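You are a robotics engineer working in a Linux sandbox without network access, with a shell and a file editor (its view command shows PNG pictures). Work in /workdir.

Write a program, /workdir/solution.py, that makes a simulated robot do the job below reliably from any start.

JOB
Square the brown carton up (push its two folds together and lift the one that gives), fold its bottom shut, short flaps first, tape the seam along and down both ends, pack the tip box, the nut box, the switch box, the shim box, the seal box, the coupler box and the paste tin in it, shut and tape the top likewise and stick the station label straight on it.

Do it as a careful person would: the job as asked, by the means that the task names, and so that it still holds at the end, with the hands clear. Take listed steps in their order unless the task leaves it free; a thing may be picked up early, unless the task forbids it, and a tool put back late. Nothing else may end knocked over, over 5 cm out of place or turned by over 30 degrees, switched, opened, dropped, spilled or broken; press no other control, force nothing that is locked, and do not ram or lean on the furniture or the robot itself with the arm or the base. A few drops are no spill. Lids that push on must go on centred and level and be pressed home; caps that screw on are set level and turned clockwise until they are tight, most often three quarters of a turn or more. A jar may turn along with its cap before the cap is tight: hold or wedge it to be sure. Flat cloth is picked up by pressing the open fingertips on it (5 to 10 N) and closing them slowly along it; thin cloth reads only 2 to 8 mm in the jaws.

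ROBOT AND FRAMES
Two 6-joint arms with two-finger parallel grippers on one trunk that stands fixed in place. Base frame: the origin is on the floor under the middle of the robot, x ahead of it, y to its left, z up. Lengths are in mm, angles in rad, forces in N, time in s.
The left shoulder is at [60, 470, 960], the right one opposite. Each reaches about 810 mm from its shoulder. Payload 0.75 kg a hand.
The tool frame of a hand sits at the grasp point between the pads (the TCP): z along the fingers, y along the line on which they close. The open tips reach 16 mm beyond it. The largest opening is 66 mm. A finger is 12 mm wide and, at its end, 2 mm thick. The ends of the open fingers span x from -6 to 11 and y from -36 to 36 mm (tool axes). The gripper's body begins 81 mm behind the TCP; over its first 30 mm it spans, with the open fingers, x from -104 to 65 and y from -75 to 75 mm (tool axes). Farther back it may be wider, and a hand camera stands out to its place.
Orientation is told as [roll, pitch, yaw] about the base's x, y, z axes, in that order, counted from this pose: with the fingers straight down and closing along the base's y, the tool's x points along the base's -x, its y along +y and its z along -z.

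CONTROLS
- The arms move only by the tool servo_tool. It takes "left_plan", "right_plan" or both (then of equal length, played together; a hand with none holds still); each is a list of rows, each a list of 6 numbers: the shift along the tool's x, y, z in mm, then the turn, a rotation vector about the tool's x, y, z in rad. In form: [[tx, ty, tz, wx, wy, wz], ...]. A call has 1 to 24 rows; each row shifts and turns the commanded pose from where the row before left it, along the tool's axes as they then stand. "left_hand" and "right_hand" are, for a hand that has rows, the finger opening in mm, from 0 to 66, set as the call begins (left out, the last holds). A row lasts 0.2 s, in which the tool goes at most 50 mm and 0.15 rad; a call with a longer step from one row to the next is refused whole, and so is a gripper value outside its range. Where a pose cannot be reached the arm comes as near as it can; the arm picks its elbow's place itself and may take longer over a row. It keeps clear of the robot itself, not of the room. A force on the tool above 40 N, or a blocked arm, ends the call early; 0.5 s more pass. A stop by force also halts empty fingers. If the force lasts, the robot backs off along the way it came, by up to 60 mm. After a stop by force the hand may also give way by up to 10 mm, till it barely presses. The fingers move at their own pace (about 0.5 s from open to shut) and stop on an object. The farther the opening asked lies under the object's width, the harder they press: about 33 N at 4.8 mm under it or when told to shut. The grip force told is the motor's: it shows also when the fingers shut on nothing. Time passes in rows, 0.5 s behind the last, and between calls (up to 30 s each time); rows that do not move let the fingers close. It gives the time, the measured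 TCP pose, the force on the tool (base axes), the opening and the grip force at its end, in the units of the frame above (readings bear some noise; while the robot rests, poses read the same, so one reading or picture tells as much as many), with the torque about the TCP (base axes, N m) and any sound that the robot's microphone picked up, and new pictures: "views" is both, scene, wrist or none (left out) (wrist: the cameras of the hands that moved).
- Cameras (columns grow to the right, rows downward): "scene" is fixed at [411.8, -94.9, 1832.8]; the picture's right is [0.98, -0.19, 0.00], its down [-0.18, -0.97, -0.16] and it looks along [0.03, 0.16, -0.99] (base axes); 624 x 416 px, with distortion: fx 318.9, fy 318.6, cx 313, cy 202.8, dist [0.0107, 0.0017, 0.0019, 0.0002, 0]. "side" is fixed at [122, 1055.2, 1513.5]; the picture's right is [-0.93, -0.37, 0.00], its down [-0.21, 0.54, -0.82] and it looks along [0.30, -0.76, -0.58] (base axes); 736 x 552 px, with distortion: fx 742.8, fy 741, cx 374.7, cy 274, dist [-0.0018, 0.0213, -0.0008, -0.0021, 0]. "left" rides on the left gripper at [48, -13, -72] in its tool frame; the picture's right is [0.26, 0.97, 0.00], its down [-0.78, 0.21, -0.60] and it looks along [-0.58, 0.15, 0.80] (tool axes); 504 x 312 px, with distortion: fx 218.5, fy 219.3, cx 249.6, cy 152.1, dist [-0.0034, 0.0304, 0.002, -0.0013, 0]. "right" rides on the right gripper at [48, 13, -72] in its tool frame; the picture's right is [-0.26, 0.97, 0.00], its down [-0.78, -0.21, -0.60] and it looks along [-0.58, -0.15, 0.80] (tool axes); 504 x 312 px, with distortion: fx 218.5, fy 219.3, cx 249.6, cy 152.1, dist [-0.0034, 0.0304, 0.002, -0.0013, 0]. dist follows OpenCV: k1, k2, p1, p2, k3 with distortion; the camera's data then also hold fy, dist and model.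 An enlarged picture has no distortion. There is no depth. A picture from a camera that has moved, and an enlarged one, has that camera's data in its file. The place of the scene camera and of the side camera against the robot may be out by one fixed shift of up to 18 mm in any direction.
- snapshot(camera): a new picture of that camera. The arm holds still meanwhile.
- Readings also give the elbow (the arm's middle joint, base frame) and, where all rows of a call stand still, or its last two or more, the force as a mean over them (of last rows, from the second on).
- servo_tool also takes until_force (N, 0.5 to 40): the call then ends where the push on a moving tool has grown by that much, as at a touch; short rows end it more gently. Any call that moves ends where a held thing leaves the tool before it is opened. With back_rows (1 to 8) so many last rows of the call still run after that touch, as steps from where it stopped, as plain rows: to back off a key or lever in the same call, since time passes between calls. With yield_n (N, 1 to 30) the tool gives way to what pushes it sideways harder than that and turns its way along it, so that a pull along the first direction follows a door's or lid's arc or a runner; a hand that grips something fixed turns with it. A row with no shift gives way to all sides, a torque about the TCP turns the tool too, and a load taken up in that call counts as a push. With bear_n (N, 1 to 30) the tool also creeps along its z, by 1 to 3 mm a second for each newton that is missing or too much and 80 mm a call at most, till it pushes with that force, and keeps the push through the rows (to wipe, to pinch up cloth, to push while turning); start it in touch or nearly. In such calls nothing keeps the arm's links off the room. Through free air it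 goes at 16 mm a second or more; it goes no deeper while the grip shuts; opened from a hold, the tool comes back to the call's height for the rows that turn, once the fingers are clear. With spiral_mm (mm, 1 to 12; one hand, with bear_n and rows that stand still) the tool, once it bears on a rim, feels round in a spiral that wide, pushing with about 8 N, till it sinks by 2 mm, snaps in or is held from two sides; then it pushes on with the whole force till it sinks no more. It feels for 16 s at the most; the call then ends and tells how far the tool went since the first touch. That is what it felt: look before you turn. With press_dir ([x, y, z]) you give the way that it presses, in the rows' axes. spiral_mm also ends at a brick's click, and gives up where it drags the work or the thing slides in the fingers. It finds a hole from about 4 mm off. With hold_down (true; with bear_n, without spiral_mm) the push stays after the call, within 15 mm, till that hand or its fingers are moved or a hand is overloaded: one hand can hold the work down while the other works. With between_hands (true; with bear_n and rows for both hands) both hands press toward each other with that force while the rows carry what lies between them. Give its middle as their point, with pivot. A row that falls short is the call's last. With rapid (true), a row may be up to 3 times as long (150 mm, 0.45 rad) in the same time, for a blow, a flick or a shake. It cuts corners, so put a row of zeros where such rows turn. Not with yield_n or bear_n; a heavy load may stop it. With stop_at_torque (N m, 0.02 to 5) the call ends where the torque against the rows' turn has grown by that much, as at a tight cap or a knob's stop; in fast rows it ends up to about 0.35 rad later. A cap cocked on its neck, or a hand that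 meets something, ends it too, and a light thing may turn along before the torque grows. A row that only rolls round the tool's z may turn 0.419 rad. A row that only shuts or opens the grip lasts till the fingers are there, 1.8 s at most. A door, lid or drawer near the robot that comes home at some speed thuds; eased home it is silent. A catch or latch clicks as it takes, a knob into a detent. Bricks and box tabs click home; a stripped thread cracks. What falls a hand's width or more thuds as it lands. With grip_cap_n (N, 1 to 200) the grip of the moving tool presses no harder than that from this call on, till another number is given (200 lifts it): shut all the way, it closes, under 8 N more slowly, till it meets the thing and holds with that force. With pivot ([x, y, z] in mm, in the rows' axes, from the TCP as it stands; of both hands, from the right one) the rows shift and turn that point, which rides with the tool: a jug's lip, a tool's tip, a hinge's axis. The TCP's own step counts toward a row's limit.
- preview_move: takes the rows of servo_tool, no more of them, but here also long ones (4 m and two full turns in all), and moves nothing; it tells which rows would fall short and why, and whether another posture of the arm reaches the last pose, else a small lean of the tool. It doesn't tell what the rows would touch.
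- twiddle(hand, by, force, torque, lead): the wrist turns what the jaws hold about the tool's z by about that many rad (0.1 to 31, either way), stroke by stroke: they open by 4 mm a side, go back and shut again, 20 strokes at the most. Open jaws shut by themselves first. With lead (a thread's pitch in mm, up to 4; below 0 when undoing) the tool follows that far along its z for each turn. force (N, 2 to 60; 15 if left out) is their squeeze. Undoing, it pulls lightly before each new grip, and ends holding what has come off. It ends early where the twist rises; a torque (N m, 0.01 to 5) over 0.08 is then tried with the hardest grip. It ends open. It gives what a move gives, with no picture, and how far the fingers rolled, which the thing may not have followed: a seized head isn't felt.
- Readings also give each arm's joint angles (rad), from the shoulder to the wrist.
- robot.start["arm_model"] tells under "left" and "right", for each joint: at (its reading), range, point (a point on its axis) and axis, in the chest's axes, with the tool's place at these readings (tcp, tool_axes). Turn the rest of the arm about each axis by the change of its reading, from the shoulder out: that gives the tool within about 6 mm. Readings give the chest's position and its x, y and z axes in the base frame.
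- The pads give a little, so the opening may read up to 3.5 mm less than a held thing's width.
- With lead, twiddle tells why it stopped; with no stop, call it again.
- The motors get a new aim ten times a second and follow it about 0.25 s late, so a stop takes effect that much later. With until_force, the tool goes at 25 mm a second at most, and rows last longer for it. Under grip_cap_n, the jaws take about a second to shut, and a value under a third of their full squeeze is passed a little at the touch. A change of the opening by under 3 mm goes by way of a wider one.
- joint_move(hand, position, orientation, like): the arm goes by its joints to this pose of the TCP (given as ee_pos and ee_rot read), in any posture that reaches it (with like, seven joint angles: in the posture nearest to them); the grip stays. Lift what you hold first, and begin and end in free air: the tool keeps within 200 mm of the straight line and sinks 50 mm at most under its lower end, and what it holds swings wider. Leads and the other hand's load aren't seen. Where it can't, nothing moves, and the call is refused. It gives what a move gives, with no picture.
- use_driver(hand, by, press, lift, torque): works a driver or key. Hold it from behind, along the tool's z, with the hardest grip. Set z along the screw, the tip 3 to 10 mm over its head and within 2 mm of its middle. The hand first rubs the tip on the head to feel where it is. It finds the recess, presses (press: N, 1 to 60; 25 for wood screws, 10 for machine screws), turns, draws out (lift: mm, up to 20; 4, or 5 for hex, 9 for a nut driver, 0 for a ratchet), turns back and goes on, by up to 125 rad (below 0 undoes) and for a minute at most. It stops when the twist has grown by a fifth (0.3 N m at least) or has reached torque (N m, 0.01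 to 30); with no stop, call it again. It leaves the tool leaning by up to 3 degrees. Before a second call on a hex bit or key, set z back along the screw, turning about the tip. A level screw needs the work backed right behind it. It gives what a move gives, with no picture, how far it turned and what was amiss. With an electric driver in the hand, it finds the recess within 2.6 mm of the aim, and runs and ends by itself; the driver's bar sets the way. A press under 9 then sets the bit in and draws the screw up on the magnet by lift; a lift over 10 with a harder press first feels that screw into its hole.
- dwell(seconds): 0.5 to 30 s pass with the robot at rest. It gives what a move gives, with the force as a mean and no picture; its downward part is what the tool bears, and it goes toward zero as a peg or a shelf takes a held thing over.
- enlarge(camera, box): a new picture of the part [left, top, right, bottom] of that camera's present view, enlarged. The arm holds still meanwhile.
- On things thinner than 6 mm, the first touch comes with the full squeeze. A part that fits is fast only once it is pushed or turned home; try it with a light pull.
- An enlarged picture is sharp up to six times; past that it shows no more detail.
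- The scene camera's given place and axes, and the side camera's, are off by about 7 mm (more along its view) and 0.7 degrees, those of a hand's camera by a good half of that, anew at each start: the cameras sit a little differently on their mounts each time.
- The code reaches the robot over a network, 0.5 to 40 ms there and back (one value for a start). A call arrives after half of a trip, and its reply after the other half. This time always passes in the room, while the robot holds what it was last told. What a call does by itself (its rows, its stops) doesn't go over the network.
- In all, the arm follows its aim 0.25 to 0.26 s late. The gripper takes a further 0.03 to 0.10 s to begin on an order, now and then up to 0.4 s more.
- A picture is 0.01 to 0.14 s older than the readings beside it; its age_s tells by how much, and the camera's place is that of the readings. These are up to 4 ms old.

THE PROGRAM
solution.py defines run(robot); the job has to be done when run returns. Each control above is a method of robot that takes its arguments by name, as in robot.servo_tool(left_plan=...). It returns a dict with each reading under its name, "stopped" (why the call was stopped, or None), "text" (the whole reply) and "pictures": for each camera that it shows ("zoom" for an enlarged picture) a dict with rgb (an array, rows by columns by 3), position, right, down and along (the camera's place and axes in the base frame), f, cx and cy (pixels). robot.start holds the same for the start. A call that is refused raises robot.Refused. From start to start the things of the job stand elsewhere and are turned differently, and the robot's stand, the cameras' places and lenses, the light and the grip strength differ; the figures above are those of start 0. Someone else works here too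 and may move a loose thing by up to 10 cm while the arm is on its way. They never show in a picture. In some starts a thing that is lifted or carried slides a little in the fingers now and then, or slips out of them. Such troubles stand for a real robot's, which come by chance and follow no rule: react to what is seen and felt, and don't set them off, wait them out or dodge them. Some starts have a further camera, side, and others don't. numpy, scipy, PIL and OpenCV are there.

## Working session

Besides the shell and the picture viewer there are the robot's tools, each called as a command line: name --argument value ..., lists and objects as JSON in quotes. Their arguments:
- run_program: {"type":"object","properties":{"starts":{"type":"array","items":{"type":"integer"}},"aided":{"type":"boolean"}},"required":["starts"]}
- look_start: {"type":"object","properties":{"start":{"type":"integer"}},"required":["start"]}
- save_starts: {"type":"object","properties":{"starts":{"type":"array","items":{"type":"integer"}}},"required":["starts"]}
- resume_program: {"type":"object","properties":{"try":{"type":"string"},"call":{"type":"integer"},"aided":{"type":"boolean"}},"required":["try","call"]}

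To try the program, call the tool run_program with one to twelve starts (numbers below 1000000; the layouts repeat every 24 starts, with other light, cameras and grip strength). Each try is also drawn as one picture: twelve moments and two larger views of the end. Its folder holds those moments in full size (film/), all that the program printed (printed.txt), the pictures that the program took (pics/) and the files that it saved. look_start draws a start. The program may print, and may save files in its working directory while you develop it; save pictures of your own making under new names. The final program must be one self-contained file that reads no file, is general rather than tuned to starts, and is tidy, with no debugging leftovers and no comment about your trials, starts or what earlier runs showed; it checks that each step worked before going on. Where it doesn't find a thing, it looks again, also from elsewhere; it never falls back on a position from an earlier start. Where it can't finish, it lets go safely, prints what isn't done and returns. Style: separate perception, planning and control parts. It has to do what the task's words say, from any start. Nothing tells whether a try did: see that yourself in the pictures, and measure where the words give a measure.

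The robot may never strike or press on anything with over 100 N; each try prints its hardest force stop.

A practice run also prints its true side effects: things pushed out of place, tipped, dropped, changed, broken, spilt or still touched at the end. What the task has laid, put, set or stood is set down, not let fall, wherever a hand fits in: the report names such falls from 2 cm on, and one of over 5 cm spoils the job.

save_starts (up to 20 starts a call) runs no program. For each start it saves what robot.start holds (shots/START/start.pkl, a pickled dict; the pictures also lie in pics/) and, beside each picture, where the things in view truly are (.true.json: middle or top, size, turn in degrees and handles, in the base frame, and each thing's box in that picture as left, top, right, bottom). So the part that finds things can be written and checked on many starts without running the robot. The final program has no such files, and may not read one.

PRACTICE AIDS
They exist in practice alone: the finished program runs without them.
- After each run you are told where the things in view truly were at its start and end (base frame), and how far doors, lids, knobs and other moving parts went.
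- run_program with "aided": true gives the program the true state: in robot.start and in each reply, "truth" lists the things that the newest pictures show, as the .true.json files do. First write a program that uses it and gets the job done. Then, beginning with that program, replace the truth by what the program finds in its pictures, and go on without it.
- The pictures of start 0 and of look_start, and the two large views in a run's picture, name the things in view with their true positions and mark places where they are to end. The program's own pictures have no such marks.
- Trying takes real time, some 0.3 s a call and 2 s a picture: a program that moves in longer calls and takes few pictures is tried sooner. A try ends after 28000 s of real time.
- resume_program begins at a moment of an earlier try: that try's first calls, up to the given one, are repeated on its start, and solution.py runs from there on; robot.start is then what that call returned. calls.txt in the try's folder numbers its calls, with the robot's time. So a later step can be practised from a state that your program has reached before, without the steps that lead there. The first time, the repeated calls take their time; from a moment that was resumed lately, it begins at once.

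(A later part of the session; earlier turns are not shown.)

View /workdir/tmp/a.png

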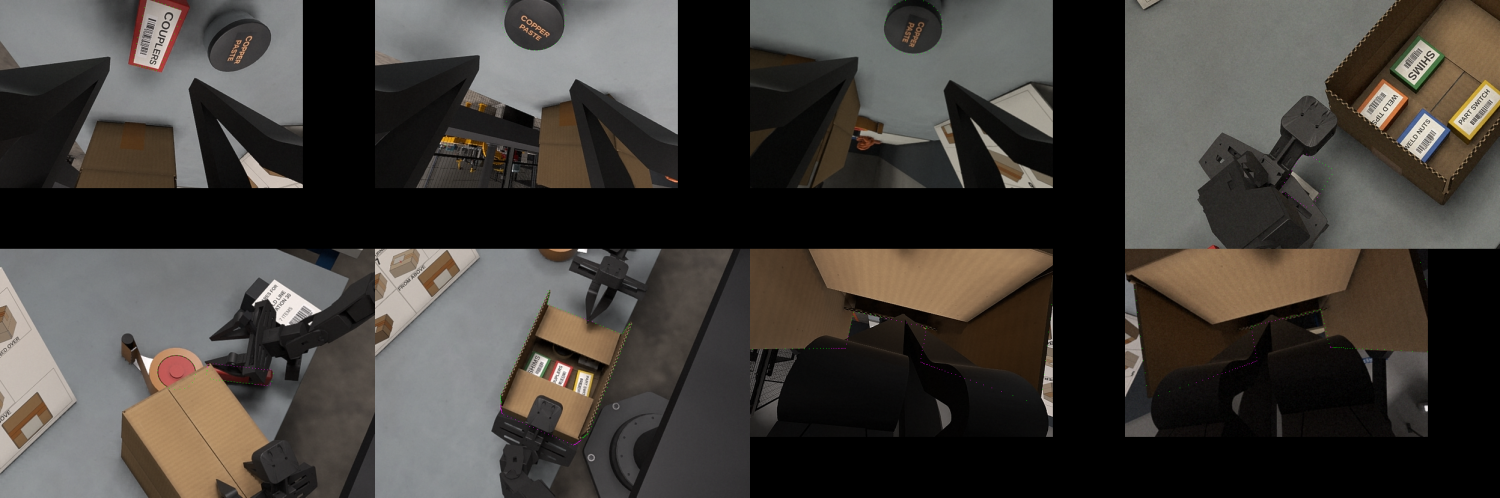

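```bash
cd /workdir && wc -l src/*.py && cat mk && tail -30 dev/drypatch.py
```

```text
  286 src/ctl.py
  106 src/geo.py
  676 src/job.py
  348 src/plan.py
  256 src/see.py
  406 src/things.py
 2078 total
#!/usr/bin/env python3
# mk [last=N] [retry] [eN.py] [runs/X:step ...] | mk final
import sys,pickle,base64,zlib
src=''.join(open(f'src/{f}.py').read() for f in('geo','ctl','things','see','plan','job'))
if 'final' not in sys.argv:
    S={};last=None;ex=''
    for a in sys.argv[1:]:
        if a.startswith('last='): last=int(a[5:])
        elif a.endswith('.py'): ex=open('dev/'+a).read()
        elif ':' in a:
            r,k=a.split(':'); key,i,n,b=pickle.load(open(f'{r}/state{k}.pkl','rb')); S[key]=(i,n,base64.b64encode(zlib.compress(b)).decode()); print(r,'call',n)
    src+=''.join(open(f'dev/{f}.py').read() for f in('dbg','truth','main'))+ex+f'\nSTATES={S!r}\nLAST={last}\nRETRY={"retry" in sys.argv}\n'
open('solution.py','w').write(src)
_g=Rig.grip
def _grip(s,arm,opening,**k):
    _g(s,arm,opening,**k)
    if opening==0:
        import inspect; L=inspect.currentframe().f_back.f_locals
        s.robot.r.A[arm.name].opening=arm.opening=L['good'].size[1]-1 if 'good' in L else 22 if 'gun' in L else 3
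Rig.grip=_grip
Rig.bear=lambda *a:None
Job.listening=lambda *a:contextlib.nullcontext(0)

_tr=Job.travel
def _travel(s,arm,q,*a):
    if arm.held is s.gun:
        sc,T=s.planner.rate(arm,arm.joints,[blend(arm.pose,arm.pose_at(q),x) for x in (.2,.4,.6,.8,1)],s.planner.obstacles())
        print('pair','straight %.2f'%sc,T is not None and '%.2f q5 %.2f st %.2f'%(np.abs(T[-1]-q).max(),np.abs(T[:,4]).min(),np.abs(np.diff(T,axis=0)).max()))
    _tr(s,arm,q,*a)
Job.travel=_travel
```

```bash
cd /workdir && cat src/geo.py src/ctl.py
```

```text
"""Erects a flat carton, tapes its bottom, packs it, tapes its top and labels it.

Parts, in this order: geometry, control, models, perception, planning, the job's steps.
Lengths are in mm and angles in degrees, except joint angles (rad).
A pose is a pair (place, axes) in the base frame.
"""
import contextlib
import copy
import functools
import itertools
import warnings
from collections import namedtuple

import cv2
import numpy as np
from scipy.ndimage import map_coordinates
from scipy.spatial.distance import cdist
from scipy.spatial.transform import Rotation

# ---------------------------------------------------------------------------
# Geometry
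# ---------------------------------------------------------------------------

EX, EY, EZ = np.eye(3)
HANDS = ('left', 'right')
TOOL_DOWN = np.diag([-1.0, 1.0, -1.0])
TIP = 16.0
TABLE = 740.0


def vec(*values):
    return np.array(values, float)


def unit(v):
    return np.asarray(v, float) / np.linalg.norm(v, axis=-1, keepdims=True)


def sind(angle):
    return np.sin(np.radians(angle))


def cosd(angle):
    return np.cos(np.radians(angle))


def heading(angle):
    return vec(cosd(angle), sind(angle), 0)


def azimuth(v):
    return float(np.degrees(np.arctan2(v[1], v[0])))


def wrap(angle, period=360.0):
    return (angle + period / 2) % period - period / 2


def rot_exp(w):
    return cv2.Rodrigues(np.array(w, float))[0]


def rot_log(axes):
    return Rotation.from_matrix(axes).as_rotvec()


def turn(axis, angle):
    return rot_exp(unit(axis) * np.radians(angle))


def aim(toward, down, roll=0.0):
    """Tool axes with the fingers pointing to an azimuth and so far below level; roll 0 has the jaws level."""
    return turn(EZ, toward) @ turn(EY, 90 + down) @ turn(EZ, roll)


def leaning(spin, to_x, to_y):
    """Tool axes with the fingers down and the wrist leaning toward x and y; spin 0 has the jaws closing along y."""
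    return rot_exp(np.radians([-to_y, to_x, 0])) @ turn(EZ, spin) @ TOOL_DOWN


def tip_at(place, axes, point=(0, 0, TIP)):
    """The tool pose that has the given point of the hand at that place."""
    return np.asarray(place, float) - axes @ np.asarray(point, float), axes


def shifted(pose, by):
    return pose[0] + np.asarray(by, float), pose[1]


def compose(a, b):
    return a[0] + a[1] @ b[0], a[1] @ b[1]


def inverse(pose):
    return -pose[1].T @ pose[0], pose[1].T


def blend(a, b, share):
    return a[0] + (b[0] - a[0]) * share, a[1] @ rot_exp(rot_log(a[1].T @ b[1]) * share)


def gap(a, b):
    """Distance (mm) and turn (rad) between two poses."""
    return np.linalg.norm(b[0] - a[0]), np.arccos(np.clip((np.trace(a[1].T @ b[1]) - 1) / 2, -1, 1))


# ---------------------------------------------------------------------------
# Control
# ---------------------------------------------------------------------------

class Failed(Exception):
    """A step cannot be done, or its check says that it did not work."""


class Arm:
    """One arm: its kinematics, its measured errors and the state of its command."""

    UPPER, FORE, HAND, BEND, REACH = 305.94, 300.0, 199.7, 0.1974, 595.0
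    LOW = vec(-3.054, -1.815, 0.55, -3.054, -1.832, -3.054)
    HIGH = vec(3.054, 1.221, 3.106, 3.054, 2.199, 3.054)
    SOFTNESS = vec(0.8, 0.155, 0.15, 0.5, 0.5, 0.5)     # degrees for each N m

    def __init__(self, name):
        self.name = name
        self.sign = 1.0 if name == 'right' else -1.0
        self.shoulder = vec(60, -470 * self.sign, 960)
        self.zero = np.zeros(6)     # true joint angles minus their readings
        self.base = np.zeros(3)     # true place of the shoulder minus its given one
        self.held = None            # the thing in its jaws
        self.steady = False         # whether it has to stay where it is, to hold something down
        self.cargo = np.zeros((0, 4))   # spheres round what it holds, in the tool's frame
        self.push = np.zeros(3)     # the force that the hand is to exert
        self.contact = EZ * TIP     # and where, in the tool's axes
        self.joints = self.goal = self.command = self.reading = None
        self.lead = np.zeros(6)     # how far the command runs ahead of the goal
        self.opening = self.asked = self.force = None

    def read(self, reply):
        name = self.name
        self.joints = np.delete(np.array(reply[name + '_joint angles'], float), 2)
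        self.reading = (vec(*reply[name + '_ee_pos']),
                        Rotation.from_euler('xyz', reply[name + '_ee_rot']).as_matrix() @ TOOL_DOWN)
        self.opening = reply[name + '_grip_width']
        self.force = vec(*reply[name + '_wrist_force'])

    def commanded(self, pose):
        """Takes note that the robot has set its command to this pose by itself."""
        self.command, self.goal, self.lead, self.push = pose, self.joints, np.zeros(6), np.zeros(3)

    def chain(self, q):
        """Elbow, wrist, TCP, tool axes and the joints' axes for the given angles."""
        waist = rot_exp(EZ * self.sign * q[0])
        elbow = self.shoulder + waist @ vec(np.sin(q[1] + self.BEND), 0, np.cos(q[1] + self.BEND)) * self.UPPER
        fore = waist @ rot_exp(EY * (q[1] + q[2])) @ rot_exp(EZ * self.sign * q[3])
        wrist = elbow + fore[:, 2] * self.FORE
        axes = fore @ rot_exp(EY * q[4]) @ rot_exp(EZ * self.sign * q[5])
        hinges = np.array([EZ * self.sign, waist[:, 1], waist[:, 1], fore[:, 2] * self.sign, fore[:, 1],
                           axes[:, 2] * self.sign])
        return elbow, wrist, wrist + axes[:, 2] * self.HAND, axes, hinges

    def pose_at(self, joints):
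        """Where the tool truly is at these readings."""
        place, axes = self.chain(joints + self.zero)[2:4]
        return place + self.base, axes

    @property
    def pose(self):
        return self.pose_at(self.joints)

    @property
    def target(self):
        return self.pose_at(self.goal)

    @property
    def tip(self):
        place, axes = self.pose
        return place + axes[:, 2] * TIP

    @property
    def give(self):
        """How far the point of contact is held off its target."""
        pose, target = self.pose, self.target
        return pose[0] - target[0] + (pose[1] - target[1]) @ self.contact

    @property
    def side_force(self):
        """How hard the hand presses sideways, told by how far the soft waist joint is held back."""
        place, axes = self.pose
        lever = np.hypot(*(place + axes @ self.contact - self.shoulder)[:2]) / 1000
        return abs(np.degrees(self.goal + self.lead - self.joints)[0]) / self.SOFTNESS[0] / lever

    @property
    def load(self):
        return self.held.MASS if self.held else 0.0

    @property
    def busy(self):
        return bool(self.held or self.steady)

    @property
    def lost(self):
        """Whether the jaws have shut although they ought to hold something solid."""
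        return self.load > 0 and self.opening < 12

    def take(self, thing):
        """Takes note of what the hand holds, or of None."""
        if self.held:
            self.held.arm = None
        self.held, self.contact, self.cargo = thing, EZ * TIP, np.zeros((0, 4))
        if thing:
            thing.arm, self.cargo, (self.contact, axes) = self, thing.spheres(), inverse(thing.grip)
            self.cargo[:, :3] = self.contact + self.cargo[:, :3] @ axes.T

    def postures(self, pose):
        """The joint readings, for both ways of the wrist, that bring the tool truly to this pose."""
        reach = pose[0] - self.base - pose[1][:, 2] * self.HAND - self.shoulder
        cosine = (reach @ reach - self.UPPER ** 2 - self.FORE ** 2) / (2 * self.UPPER * self.FORE)
        if abs(cosine) > 1:
            return []
        waist, bend = np.arctan2(reach[1], reach[0]), np.arccos(cosine)
        lean = (np.arctan2(np.hypot(reach[0], reach[1]), reach[2])
                - np.arctan2(self.FORE * np.sin(bend), self.UPPER + self.FORE * cosine))
        m = (rot_exp(EZ * waist) @ rot_exp(EY * (lean + bend))).T @ pose[1]
        pitch, s = np.arccos(np.clip(m[2, 2], -1, 1)), self.sign
        return [vec(s * waist, lean - self.BEND, bend + self.BEND, s * np.arctan2(k * m[1, 2], k * m[0, 2]),
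                    k * pitch, s * np.arctan2(k * m[2, 1], -k * m[2, 0])) - self.zero for k in (1, -1)]

    def nearest(self, pose, joints):
        options = [joints + wrap(q - joints, 2 * np.pi) for q in self.postures(pose)]
        return min(options, key=lambda q: np.abs(q - joints).sum(), default=None)

    def slack(self, joints):
        """The least room (rad) that the joints have to their limits."""
        return min((joints - self.LOW).min(), (self.HIGH - joints).min())

    def trace(self, joints, poses, step=25.0):
        """The joints along straight lines through the poses, or None where the arm cannot follow."""
        track, here = [joints], self.pose_at(joints)
        for pose in poses:
            distance, angle = gap(here, pose)
            count = int(max(distance, angle * 200) / step) + 1
            for i in range(1, count + 1):
                joints = self.nearest(blend(here, pose, i / count), joints)
                if joints is None or self.slack(joints) < 0.02:
                    return None
                track.append(joints)
            here = pose
        return np.array(track)

    def within_reach(self, pose):
        """The pose, leaning about the point of contact as far as the wrist needs to stay within reach."""
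        spot, wrist = pose[0] + pose[1] @ self.contact, pose[0] - pose[1][:, 2] * self.HAND
        reach = wrist - self.shoulder - self.base
        axis = np.cross(unit(reach), wrist - spot)
        lean = axis * max(0, np.linalg.norm(reach) - self.REACH) / (axis @ axis + 1)
        if np.linalg.norm(lean) > 0.2:
            raise Failed(f'the {self.name} hand cannot reach {spot.round()}')
        return tip_at(spot, rot_exp(lean) @ pose[1], self.contact)

    def lead_range(self, joints):
        """The lead that carries each joint backward and forward against its friction and its sag."""
        elbow, wrist, place, axes, hinges = self.chain(joints)
        masses = ((0.8, (self.shoulder + elbow) / 2, 1), (0.75, (elbow + wrist) / 2, 2),
                  (0.8, wrist + axes @ vec(-15, 0, 70), 5), (self.load, place + axes[:, 2] * 40, 5))
        pivots = np.array([self.shoulder, self.shoulder, elbow, wrist, wrist, wrist])
        torques = [np.cross(centre - pivots, hinges)[:, 2] * mass * 0.00981 * (np.arange(6) <= last)
                   for mass, centre, last in masses]
        torque = sum(torques) - (np.cross(place + axes @ self.contact - pivots, self.push) * hinges).sum(1) / 1000
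        sag = torque * self.SOFTNESS
        friction = 0.15 + np.abs(torque) * vec(0, 0.095, 0.09, 0, 0, 0)
        return np.radians(-sag - friction), np.radians(-sag + friction)

    def row_to(self, pose):
        """The servo row that takes the tool on to this pose."""
        joints = self.nearest(pose, self.goal)
        self.lead = np.clip(self.lead + 15 * (joints - self.goal), *self.lead_range(joints))
        self.goal = joints
        before, self.command = self.command, self.chain(joints + self.lead)[2:4]
        distance, angle = gap(before, self.command)
        self.command = blend(before, self.command, 1 / max(1, distance / 49.5, angle / 0.148))
        shift, axes = compose(inverse(before), self.command)
        return [float(v) for v in (*shift, *rot_log(axes))]


class Rig:
    """Both arms: smooth moves along true poses, with the joints' friction made up for."""

    def __init__(self, robot):
        self.robot = robot
        self.arms = {name: Arm(name) for name in HANDS}
        self.left, self.right = self.arms.values()
        self.rips = 0       # how often tape has been heard to rip off its roll since it last snapped
        self.note(robot.start)
        for arm in self.arms.values():
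            arm.commanded(arm.reading)

    def note(self, reply):
        for arm in self.arms.values():
            arm.read(reply)
        *before, after = str(reply.get('heard')).split('snap')
        self.rips = after.count('rip') + (0 if before else self.rips)
        return reply

    def check(self, reply):
        """Raises Failed where a move ended early; the robot then holds the arms where they are."""
        if reply['stopped'] or 'out of reach' in reply['text']:
            for arm in self.arms.values():
                arm.commanded(arm.reading)
            raise Failed(f"a move ended early ({reply['stopped'] or 'out of reach'})")
        for arm in self.arms.values():
            if arm.lost:
                raise Failed(f'the {arm.name} hand has lost what it held')

    def swing(self, arm, joints, halvings=2):
        """Takes an arm by its joints to the given readings. Tells whether the robot found a way there."""
        pose = arm.chain(joints)[2:4]
        with warnings.catch_warnings():
            warnings.filterwarnings('ignore', 'Gimbal lock')
            angles = Rotation.from_matrix(pose[1] @ TOOL_DOWN).as_euler('xyz')
        try:
            reply = self.robot.joint_move(hand=arm.name, position=pose[0].tolist(), orientation=angles.tolist(),
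                                          like=np.insert(joints, 2, 0).tolist())
        except self.robot.Refused:
            halves = (arm.joints + joints) / 2, joints
            return halvings > 0 and all(self.swing(arm, half, halvings - 1) for half in halves)
        self.note(reply)
        arm.commanded(pose)
        self.check(reply)
        return True

    def move(self, left=None, right=None, speed=170.0, wait=0, push=None, **options):
        """Moves the hands together through a pose or a list of poses each.

        push names the force that a hand is to exert from the end of the first leg on.
        """
        paths = {arm: [arm.target] + (poses if isinstance(poses, list) else [poses])
                 for arm, poses in ((self.left, left), (self.right, right)) if poses is not None}
        legs = np.max([[max(d, a * 280, 1e-3) for d, a in map(gap, path, path[1:])] for path in paths.values()], 0)
        forces = {arm: (arm.push, np.asarray((push or {}).get(arm.name, arm.push), float)) for arm in paths}
        legs[0] = max(legs[0], *(2 * np.linalg.norm(new - old) for old, new in forces.values()))
        marks = np.interp(self.pace(legs.sum(), speed * 0.2), np.cumsum([0, *legs]), np.arange(len(legs) + 1))
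        marks = np.append(marks, [len(legs)] * wait)
        rows = [(min(mark, 1), {arm: arm.within_reach(blend(*path[leg:leg + 2], mark - leg))
                                for arm, path in paths.items()})
                for mark, leg in zip(marks, np.minimum(marks.astype(int), len(legs) - 1))]
        for part in np.array_split(range(len(rows)), -(-len(rows) // 24)):
            plans = {arm.name + '_plan': [] for arm in paths}
            for index, (arm, (old, new)) in itertools.product(part, forces.items()):
                share, poses = rows[index]
                arm.push = old + (new - old) * share
                plans[arm.name + '_plan'].append(arm.row_to(poses[arm]))
            self.check(self.note(self.robot.servo_tool(**plans, **options)))

    @staticmethod
    def pace(length, step):
        """Distances along a way, one for each row, that start and end gently."""
        for count in itertools.count(1):
            index = np.arange(count)
            steps = np.minimum(step, np.minimum(8.0 * 2.0 ** np.minimum(index, 4), 2.5 ** np.minimum(count - index, 5)))
            if steps.sum() >= length:
                return np.cumsum(steps) * length / steps.sum()

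    def go(self, arm, poses, opening=None, push=None, **options):
        if push is not None:
            options['push'] = {arm.name: push}
        if opening is not None:
            options[arm.name + '_hand'] = arm.asked = float(opening)
        self.move(**{arm.name: poses}, **options)

    def bear(self, arm, newtons):
        """Presses a hand down until it reads at least that force."""
        for _ in range(5):
            if arm.force[2] < newtons:
                more = min(newtons + 2 - arm.force[2], 12)
                self.go(arm, shifted(arm.target, -EZ), push=arm.push - EZ * more, wait=2)

    def lower(self, arm, way, heights):
        """Goes down a way, height by height, until the hand or its load rests. Gives the height at which it does."""
        free = arm.give[2]
        for height in heights:
            self.go(arm, way(height), speed=35)
            if arm.give[2] > free + 3:
                break
        return height + arm.give[2] - free

    def pause(self, seconds):
        self.note(self.robot.dwell(seconds=seconds))

    def grip(self, arm, opening, **options):
        self.go(arm, arm.target, opening, wait=2, **options)
```

```bash
cd /workdir && cat src/things.py
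```

```text
# ---------------------------------------------------------------------------
# Models of the things and of the arms
# ---------------------------------------------------------------------------

FAR, HEAD, NEAR, TAIL = range(4)    # the carton's walls; the head is the end on the robot's left

# Points on a thing's edges: the part that each lies on, its place in that part's frame,
# the direction in which the colour ends there (base frame), and that colour's name.
Marks = namedtuple('Marks', 'parts points normals colour')


class Blocks:
    """A set of oriented boxes, each given as (centre, axes, half sizes)."""

    def __init__(self, blocks):
        self.centres, self.axes, self.halves = (np.array(part, float) for part in zip(*blocks))

    def local(self, points):
        return (points - self.centres[:, None]) @ self.axes

    def world(self, parts, points):
        return self.centres[parts] + np.einsum('nij,nj->ni', self.axes[parts], points)

    def distance(self, points):
        over = np.abs(self.local(points)) - self.halves[:, None]
        return (np.linalg.norm(np.maximum(over, 0), axis=2) + np.minimum(over.max(2), 0)).min(0)

    def entry(self, eye, points):
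        """Where each ray first meets a box, counted from the eye (0) to its point (1)."""
        start = self.local(eye[None])
        way = self.local(points) - start + 1e-9
        sides = (-self.halves[:, None] - start) / way, (self.halves[:, None] - start) / way
        near, far = np.minimum(*sides).max(2), np.maximum(*sides).min(2)
        return np.where((near < far) & (far > 0), near, np.inf).min(0)

    def outline(self, eye, colour, spacing=9.0):
        """The edges at which the boxes stand out against what lies behind them."""
        rows = [(part, along, *np.insert(np.delete(half, along) * signs, along, s))
                for part, half in enumerate(self.halves) for along in range(3)
                for signs in itertools.product((-1, 1), repeat=2)
                for s in np.arange(5 - half[along], half[along] - 3, spacing)]
        parts, along = np.array(rows)[:, :2].astype(int).T
        points = np.array(rows)[:, 2:]
        places = self.world(parts, points)
        normals = unit(np.cross(places - eye, self.axes[parts, :, along]))
        ahead, behind = (np.isfinite(self.entry(eye, places + normals * side)) for side in (0.2, -0.2))
        normals[ahead] *= -1
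        keep = ahead != behind
        keep[keep] = np.isinf(self.entry(eye, places[keep] + normals[keep] * 4))
        return Marks(parts[keep], points[keep], normals[keep], colour)


def rectangle(half_x, half_y, z, count=7, extent=0.8):
    """Points round a level rectangle and their outward directions."""
    rows = [(vec(*(side * (half_x, half_y) + side[::-1] * (half_x, half_y) * s), z), vec(*side, 0))
            for side in (vec(1, 0), vec(0, 1), vec(-1, 0), vec(0, -1)) for s in np.linspace(-extent, extent, count)]
    return tuple(map(np.array, zip(*rows)))


def circle(centre, radius, count=24):
    normals = np.array([heading(a) for a in np.arange(count) * 360 / count])
    return centre + normals * radius, normals


class Thing:
    """Something on the table. Its state starts with x, y and yaw; its first block carries its marks."""

    height = 0.0
    MASS = 0.0
    VIEW, GRID = 200, 3     # the radius of a picture of it, and the grid on which it is sought
    YAWS = np.arange(-45, 46, 3)
    REACHES = (5, 4, 3)     # how far (pixels) its edges are sought, round by round

    def __init__(self, name, x, y, yaw=0.0):
        self.name, self.state = name, vec(x, y, yaw)
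        self.arm = None     # the arm that holds it, with the tool at the pose grip in the thing's frame
        self.upset = False  # whether it has had a mishap since it was last seen

    @property
    def home(self):
        return vec(*self.state[:2], TABLE + self.height), turn(EZ, self.state[2])

    @property
    def pose(self):
        return compose(self.arm.pose, inverse(self.grip)) if self.arm else self.home

    @property
    def spreads(self):
        """How far each part of its state may be off once it is roughly found."""
        return vec(6, 6, 4)

    @property
    def middle(self):
        return np.mean([block[0] for block in self.blocks()], 0)

    def shape(self):
        raise NotImplementedError

    def blocks(self, pose=None):
        place, axes = pose or self.pose
        return [(place + axes @ centre, axes @ frame, half) for centre, frame, half in self.shape()]

    def footprint(self, pose=None):
        """Points round it, a little above the table."""
        place, axes = pose or self.pose
        level = turn(EZ, azimuth(axes[:, 0]))
        halves = np.max([np.abs((centre - place) @ level) + np.abs(level.T @ frame) @ half
                         for centre, frame, half in self.blocks(pose)], 0)
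        return place * (1, 1, 0) + rectangle(*halves[:2], TABLE + 15, 25, 1)[0] @ level.T

    def moved(self, x, y, yaw):
        """A copy at another place."""
        other = copy.deepcopy(self)
        other.state[:3] = x, y, yaw
        return other

    def variants(self):
        """Copies in the other shapes that it may have after a mishap."""
        return []

    def mark(self, points, normals, colour):
        """Marks from points and directions in the thing's own frame."""
        centre, frame, _ = self.shape()[0]
        return Marks(np.zeros(len(points), int), (points - centre) @ frame, normals @ self.pose[1].T, colour)


# Where a good is packed: its place along the carton, the hand's lean toward the head, and its tilt toward the far side.
# The hand's body fills the carton's width, so only a tilt takes the fingers off the middle line.
Slot = namedtuple('Slot', 'along lean tilt')


class Good(Thing):
    """A box with a white label on its top."""

    VIEW, GRID, YAWS = 160, 2, np.arange(-90, 90, 7.5)
    MASS, DEPTH = 0.1, 18.0     # DEPTH: how far the fingertips reach down its sides
    SPINS = (0, 180)            # the ways round in which the jaws can take it

    def __init__(self, name, size, colour, slot):
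        super().__init__(name, 470, 340)
        self.size, self.colour, self.slot = vec(*size), colour, slot
        self.upright = True

    @property
    def height(self):
        return self.size[2] / 2

    @property
    def grip(self):
        return tip_at(EZ * max(self.height - self.DEPTH, 7 - self.height), leaning(180, self.slot.lean, 0))

    @property
    def opening(self):
        return min(self.size[1] + 18, 66)

    def shape(self):
        return [(np.zeros(3), np.eye(3), self.size / 2)]

    def spheres(self):
        radius = self.size.min() / 2
        return np.array([(*(self.size / 2 - radius) * (i, j, -1), radius + 1) for i in (-1, 1) for j in (-1, 1)])

    def variants(self):
        others = [copy.deepcopy(self) for _ in range(3)]
        for other, order in zip(others, ([2, 1, 0], [2, 0, 1], [1, 0, 2])):
            other.size, other.upright = np.sort(self.size)[order], False
        return others

    def marks(self, eye):
        x, y, z = self.size / 2
        if not self.upright:
            return [Blocks(self.blocks()).outline(eye, self.colour, 6)]
        if self.colour == 'white':
            return [self.mark(*rectangle(x, y, z, 9), 'white')]
        points, normals = rectangle(0.9 * x, 0.76 * y, z, 9)
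        return [self.mark(points, -normals, self.colour)]


class Tin(Good):
    """The round tin."""

    YAWS, SPINS, LID = np.zeros(1), range(0, 360, 30), 8.0
    spreads = vec(6, 6, 0)

    def variants(self):
        return []

    def marks(self, eye):
        points, normals = circle(EZ * self.height, self.size[0] / 2, 36)
        points[normals @ self.pose[1].T @ (eye - self.pose[0]) > 0, 2] -= self.LID
        return [self.mark(points, normals, self.colour)]


def packing_list():
    return [Good('tip box', (62, 42, 32), 'orange', Slot(76, -15, -26)),
            Good('nut box', (62, 45, 36), 'blue', Slot(76, -15, 9)),
            Good('switch box', (75, 36, 28), 'yellow', Slot(0, 12, 27)),
            Good('shim box', (60, 45, 22), 'green', Slot(0, 12, -28)),
            Good('seal box', (55, 45, 30), 'white', Slot(-75, 30, 26)),
            Good('coupler box', (70, 40, 30), 'red', Slot(0, 12, 1)),
            Tin('paste tin', (52, 52, 34), 'dark', Slot(-75, 30, -12))]


class Gun(Thing):
    """The tape gun. Its frame sits in the roller: x toward the nose, z along the roller."""

    height = 29.0
    VIEW, GRID, YAWS = 250, 4, np.arange(-75, 76, 3)
    MASS, ROLLER, ROLL = 0.5, 12.0, vec(-106, 61, 0)
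    PRESS = 6.0                     # the force on the roller at which the tape takes hold
    HOLD = (-178, 34.5, -3, 38)     # the fingertips' place on it and the hand's pitch

    def __init__(self):
        super().__init__('tape gun', 620, -340)
        self.hold = vec(*self.HOLD)

    @property
    def grip(self):
        return tip_at(self.hold[:3], aim(0, self.hold[3], 180))

    def shape(self):
        handle = vec(-232, 34.5, 0), np.eye(3)
        return [(*handle, vec(64, 11, 11)), (*handle, vec(64, 6.99, 15)),
                (vec(-30, 12, 0), turn(EZ, -20), vec(44, 14, 26)),
                *((self.ROLL, turn(EZ, angle), vec(51, 21, 26)) for angle in (0, 45, 90, 135))]

    def spheres(self):
        return np.array([(0, 0, -14, 14), (0, 0, 14, 14), (-35, 22, 0, 27), (-285, 34.5, 0, 16),
                         *((*centre, 30) for centre in circle(self.ROLL, 28, 6)[0])])

    def marks(self, eye):
        place, axes = self.pose
        handle = Blocks(self.blocks()[:2]).outline(eye, 'red', 6)
        hub = self.mark(*circle(self.ROLL + EZ * 26, 37.5), 'red')
        return [handle, hub] if unit(eye - place) @ axes[:, 2] > 0.3 else [handle]


class Label(Thing):
    """The station label. Its x runs from the end that is pinched to the other."""

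    HALF = vec(57, 38, 0.5)
    PINCH = vec(-43, 0, 0)

    def __init__(self):
        super().__init__('station label', 480, -450)
        self.height, self.grip = 75.0, None

    def lie_on(self, carton, side, spin):
        """Takes note that it lies along the seam of the shut carton, in the middle of one long flap."""
        place, axes = carton.pose
        x, y, z = place + axes @ vec(0, side * (carton.WIDTH / 4 + 1), carton.TOP)
        self.state[:], self.height = (x, y, carton.state[2] + spin), z - TABLE

    def shape(self):
        return [(np.zeros(3), np.eye(3), self.HALF)]

    def spheres(self):
        return np.array([(x, y, -(x + 20) / 7, 20) for x in (5, 42) for y in (-22, 22)])

    def marks(self, eye):
        return [self.mark(*rectangle(*self.HALF[:2], 0, 10), 'white')]


class Feeder(Label):
    """The label on its feeder, with one end standing out."""

    def shape(self):
        return super().shape() + [(vec(26, 0, -38), np.eye(3), vec(59, 45, 37))]


class Board(Thing):
    """The board with the instructions, by the middle of its foot."""

    VIEW, GRID = 330, 4

    def __init__(self):
        super().__init__('board', 750, 30)

    def shape(self):
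        lean = turn(EY, 20)
        return [(lean @ vec(20, 0, 150), lean, vec(20, 215, 160))]

    def marks(self, eye):
        foot = np.outer(np.linspace(-200, 200, 24), EY)
        sides = [(vec(0.36 * z, 210 * side, z), EY * side) for side in (-1, 1) for z in range(5, 45, 8)]
        return [self.mark(foot, np.tile(-EX, (24, 1)), 'pale'), self.mark(*map(np.array, zip(*sides)), 'pale')]


class Carton(Thing):
    """The carton. Its frame sits in its middle: x along the long walls, z along the tube.

    Its state is x, y, yaw, the angle between its walls, its roll about x,
    and how far the four upper flaps are folded in.
    """

    VIEW, GRID, REACHES = 270, 5, (20, 12, 6, 4, 3)
    LENGTH, WIDTH, THICK, FLAP = 240.0, 170.0, 3.5, 86.0
    HINGE = (50.5, 47.0, 50.5, 47.0)
    END, TOP, FLOOR = LENGTH / 2 + THICK, HINGE[FAR] + THICK / 2, HINGE[HEAD] - THICK / 2
    SKEW, ROLL, FLAPS = 3, 4, slice(5, 9)

    def __init__(self):
        super().__init__('carton', 420, 20, 90)
        self.state = np.append(self.state, [2, 90, 0, 0, 0, 0])
        self.lower = np.zeros(4)

    @property
    def flaps(self):
        return self.state[self.FLAPS]

    @property
    def home(self):
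        axes = turn(EZ, self.state[2]) @ turn(EX, self.state[self.ROLL])
        return vec(*self.state[:2], self.rest_height(axes)), axes

    @property
    def spreads(self):
        flaps = 10 * (self.flaps % 90 > 0)
        return vec(*super().spreads, *vec(4, 0, *flaps) * (self.state[self.SKEW] > 2))

    def rest_height(self, axes):
        """The height of its middle when it rests on the table with these axes."""
        return TABLE + max(np.abs(axes[2] @ frame) @ half - axes[2] @ centre for centre, frame, half in self.shape())

    def wall(self, side):
        """A wall's middle and axes (along it, outward, along the tube) in the carton's frame."""
        across = heading(180 - self.state[self.SKEW])
        middle, along = ((-across * self.WIDTH / 2, -EX), (EX * self.LENGTH / 2, -across),
                         (across * self.WIDTH / 2, EX), (-EX * self.LENGTH / 2, across))[side]
        axes = np.array([[along[0], -along[1], 0], [along[1], along[0], 0], [0, 0, 1]])
        return middle + axes[:, 1] * self.THICK / 2, axes

    def hinge(self, side, angle, end=1):
        """The middle of a flap's hinge and the flap's axes (along the hinge, outward, toward its free edge)."""
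        middle, axes = self.wall(side)
        c, s = cosd(angle), sind(angle)
        return middle + EZ * end * self.HINGE[side], axes @ np.array([[end, 0, 0], [0, c, -s], [0, end * s, end * c]])

    def shape(self):
        blocks = []
        for side in range(4):
            half = (self.LENGTH, self.WIDTH)[side % 2] / 2
            blocks.append((*self.wall(side), vec(half + 0.8, self.THICK / 2, self.HINGE[side])))
            for end, angle in ((1, self.flaps[side]), (-1, self.lower[side])):
                place, axes = self.hinge(side, angle, end)
                blocks.append((place + axes[:, 2] * self.FLAP / 2, axes, vec(half - 3, self.THICK / 2, self.FLAP / 2)))
        return blocks

    def marks(self, eye):
        return [Blocks(self.blocks()).outline(eye, 'brown')]

    def variants(self):
        others = [copy.deepcopy(self) for _ in range(5) if self.state[self.ROLL] and not self.flaps.any()]
        for other, skew in zip(others, (2, 20, 42, 65, 90)):
            other.state[self.SKEW] = skew
        return others

    def folded(self, *flaps):
        """A copy with the upper flaps at these angles."""
        other = copy.deepcopy(self)
        other.flaps[:] = flaps
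        return other

    def holds(self, thing):
        """Whether a thing lies within its walls."""
        return np.all(np.abs(compose(inverse(self.pose), thing.pose)[0][:2]) < (self.LENGTH / 2, self.WIDTH / 2))

    def let_go(self):
        """Takes note that flaps which are neither held nor taped spring back."""
        if self.flaps.min() < 90:
            self.flaps[:] -= (self.flaps > (60, 85, 60, 85)) * vec(35, 12, 35, 12)

    def rest_at(self, x, y, yaw, roll):
        """Takes note of a new pose; once it is upside down, its ends change names."""
        self.state[[0, 1, 2, self.ROLL]] = x, y, yaw, roll % 180
        if abs(roll) == 180:
            mirror = [NEAR, HEAD, FAR, TAIL]
            self.state[self.SKEW] = 180 - self.state[self.SKEW]
            self.flaps[:], self.lower = self.lower[mirror], self.flaps[mirror]


@functools.cache
def hand_spheres(sign, opening):
    """Spheres that cover a hand: rows of x, y, z in the tool's frame and the radius, the fingertips first."""
    rows = []
    for depth in (2, 11, 22, 35, 50, 67, 85):
        radius = min(1.0 + 0.18 * depth, 10.5)
        rows += [(x, side * (opening / 2 + 0.085 * depth + radius), TIP - depth, radius)
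                 for side in (-1, 1) for x in (radius - 5.5 - 0.34 * depth, 5.5 + 0.22 * depth - radius)]
    rows += [(x, y, -91, 12) for x in (-29, 14) for y in np.linspace(-65, 65, 7)]
    rows += [(x, y, z, 17) for x, z in ((-77, -120), (-99, -109), (-95, -124)) for y in (-12, 12)]
    rows += [(51, 13 * sign, -82, 15), (-10, 0, -118, 31), (-45, 0, -130, 22), (0, 0, -160, 34), (0, 0, -200, 38)]
    return np.array(rows)


FINGERTIPS = 12     # so many of a hand's spheres may touch what it works on


def arm_spheres(arm, joints, opening=None):
    """Centres and radii of the spheres that cover an arm, its hand and what it holds."""
    elbow, wrist, place, axes = arm.chain(joints + arm.zero)[:4]
    hand = np.insert(hand_spheres(arm.sign, round(arm.opening if opening is None else opening)), -2, arm.cargo, 0)
    links = np.vstack([np.linspace(wrist, elbow, 8)[1:], np.linspace(elbow, arm.shoulder, 6)[1:-1]])
    return np.vstack([place + hand[:, :3] @ axes.T, links]) + arm.base, np.append(hand[:, 3], [36] * 6 + [48] * 5)
```

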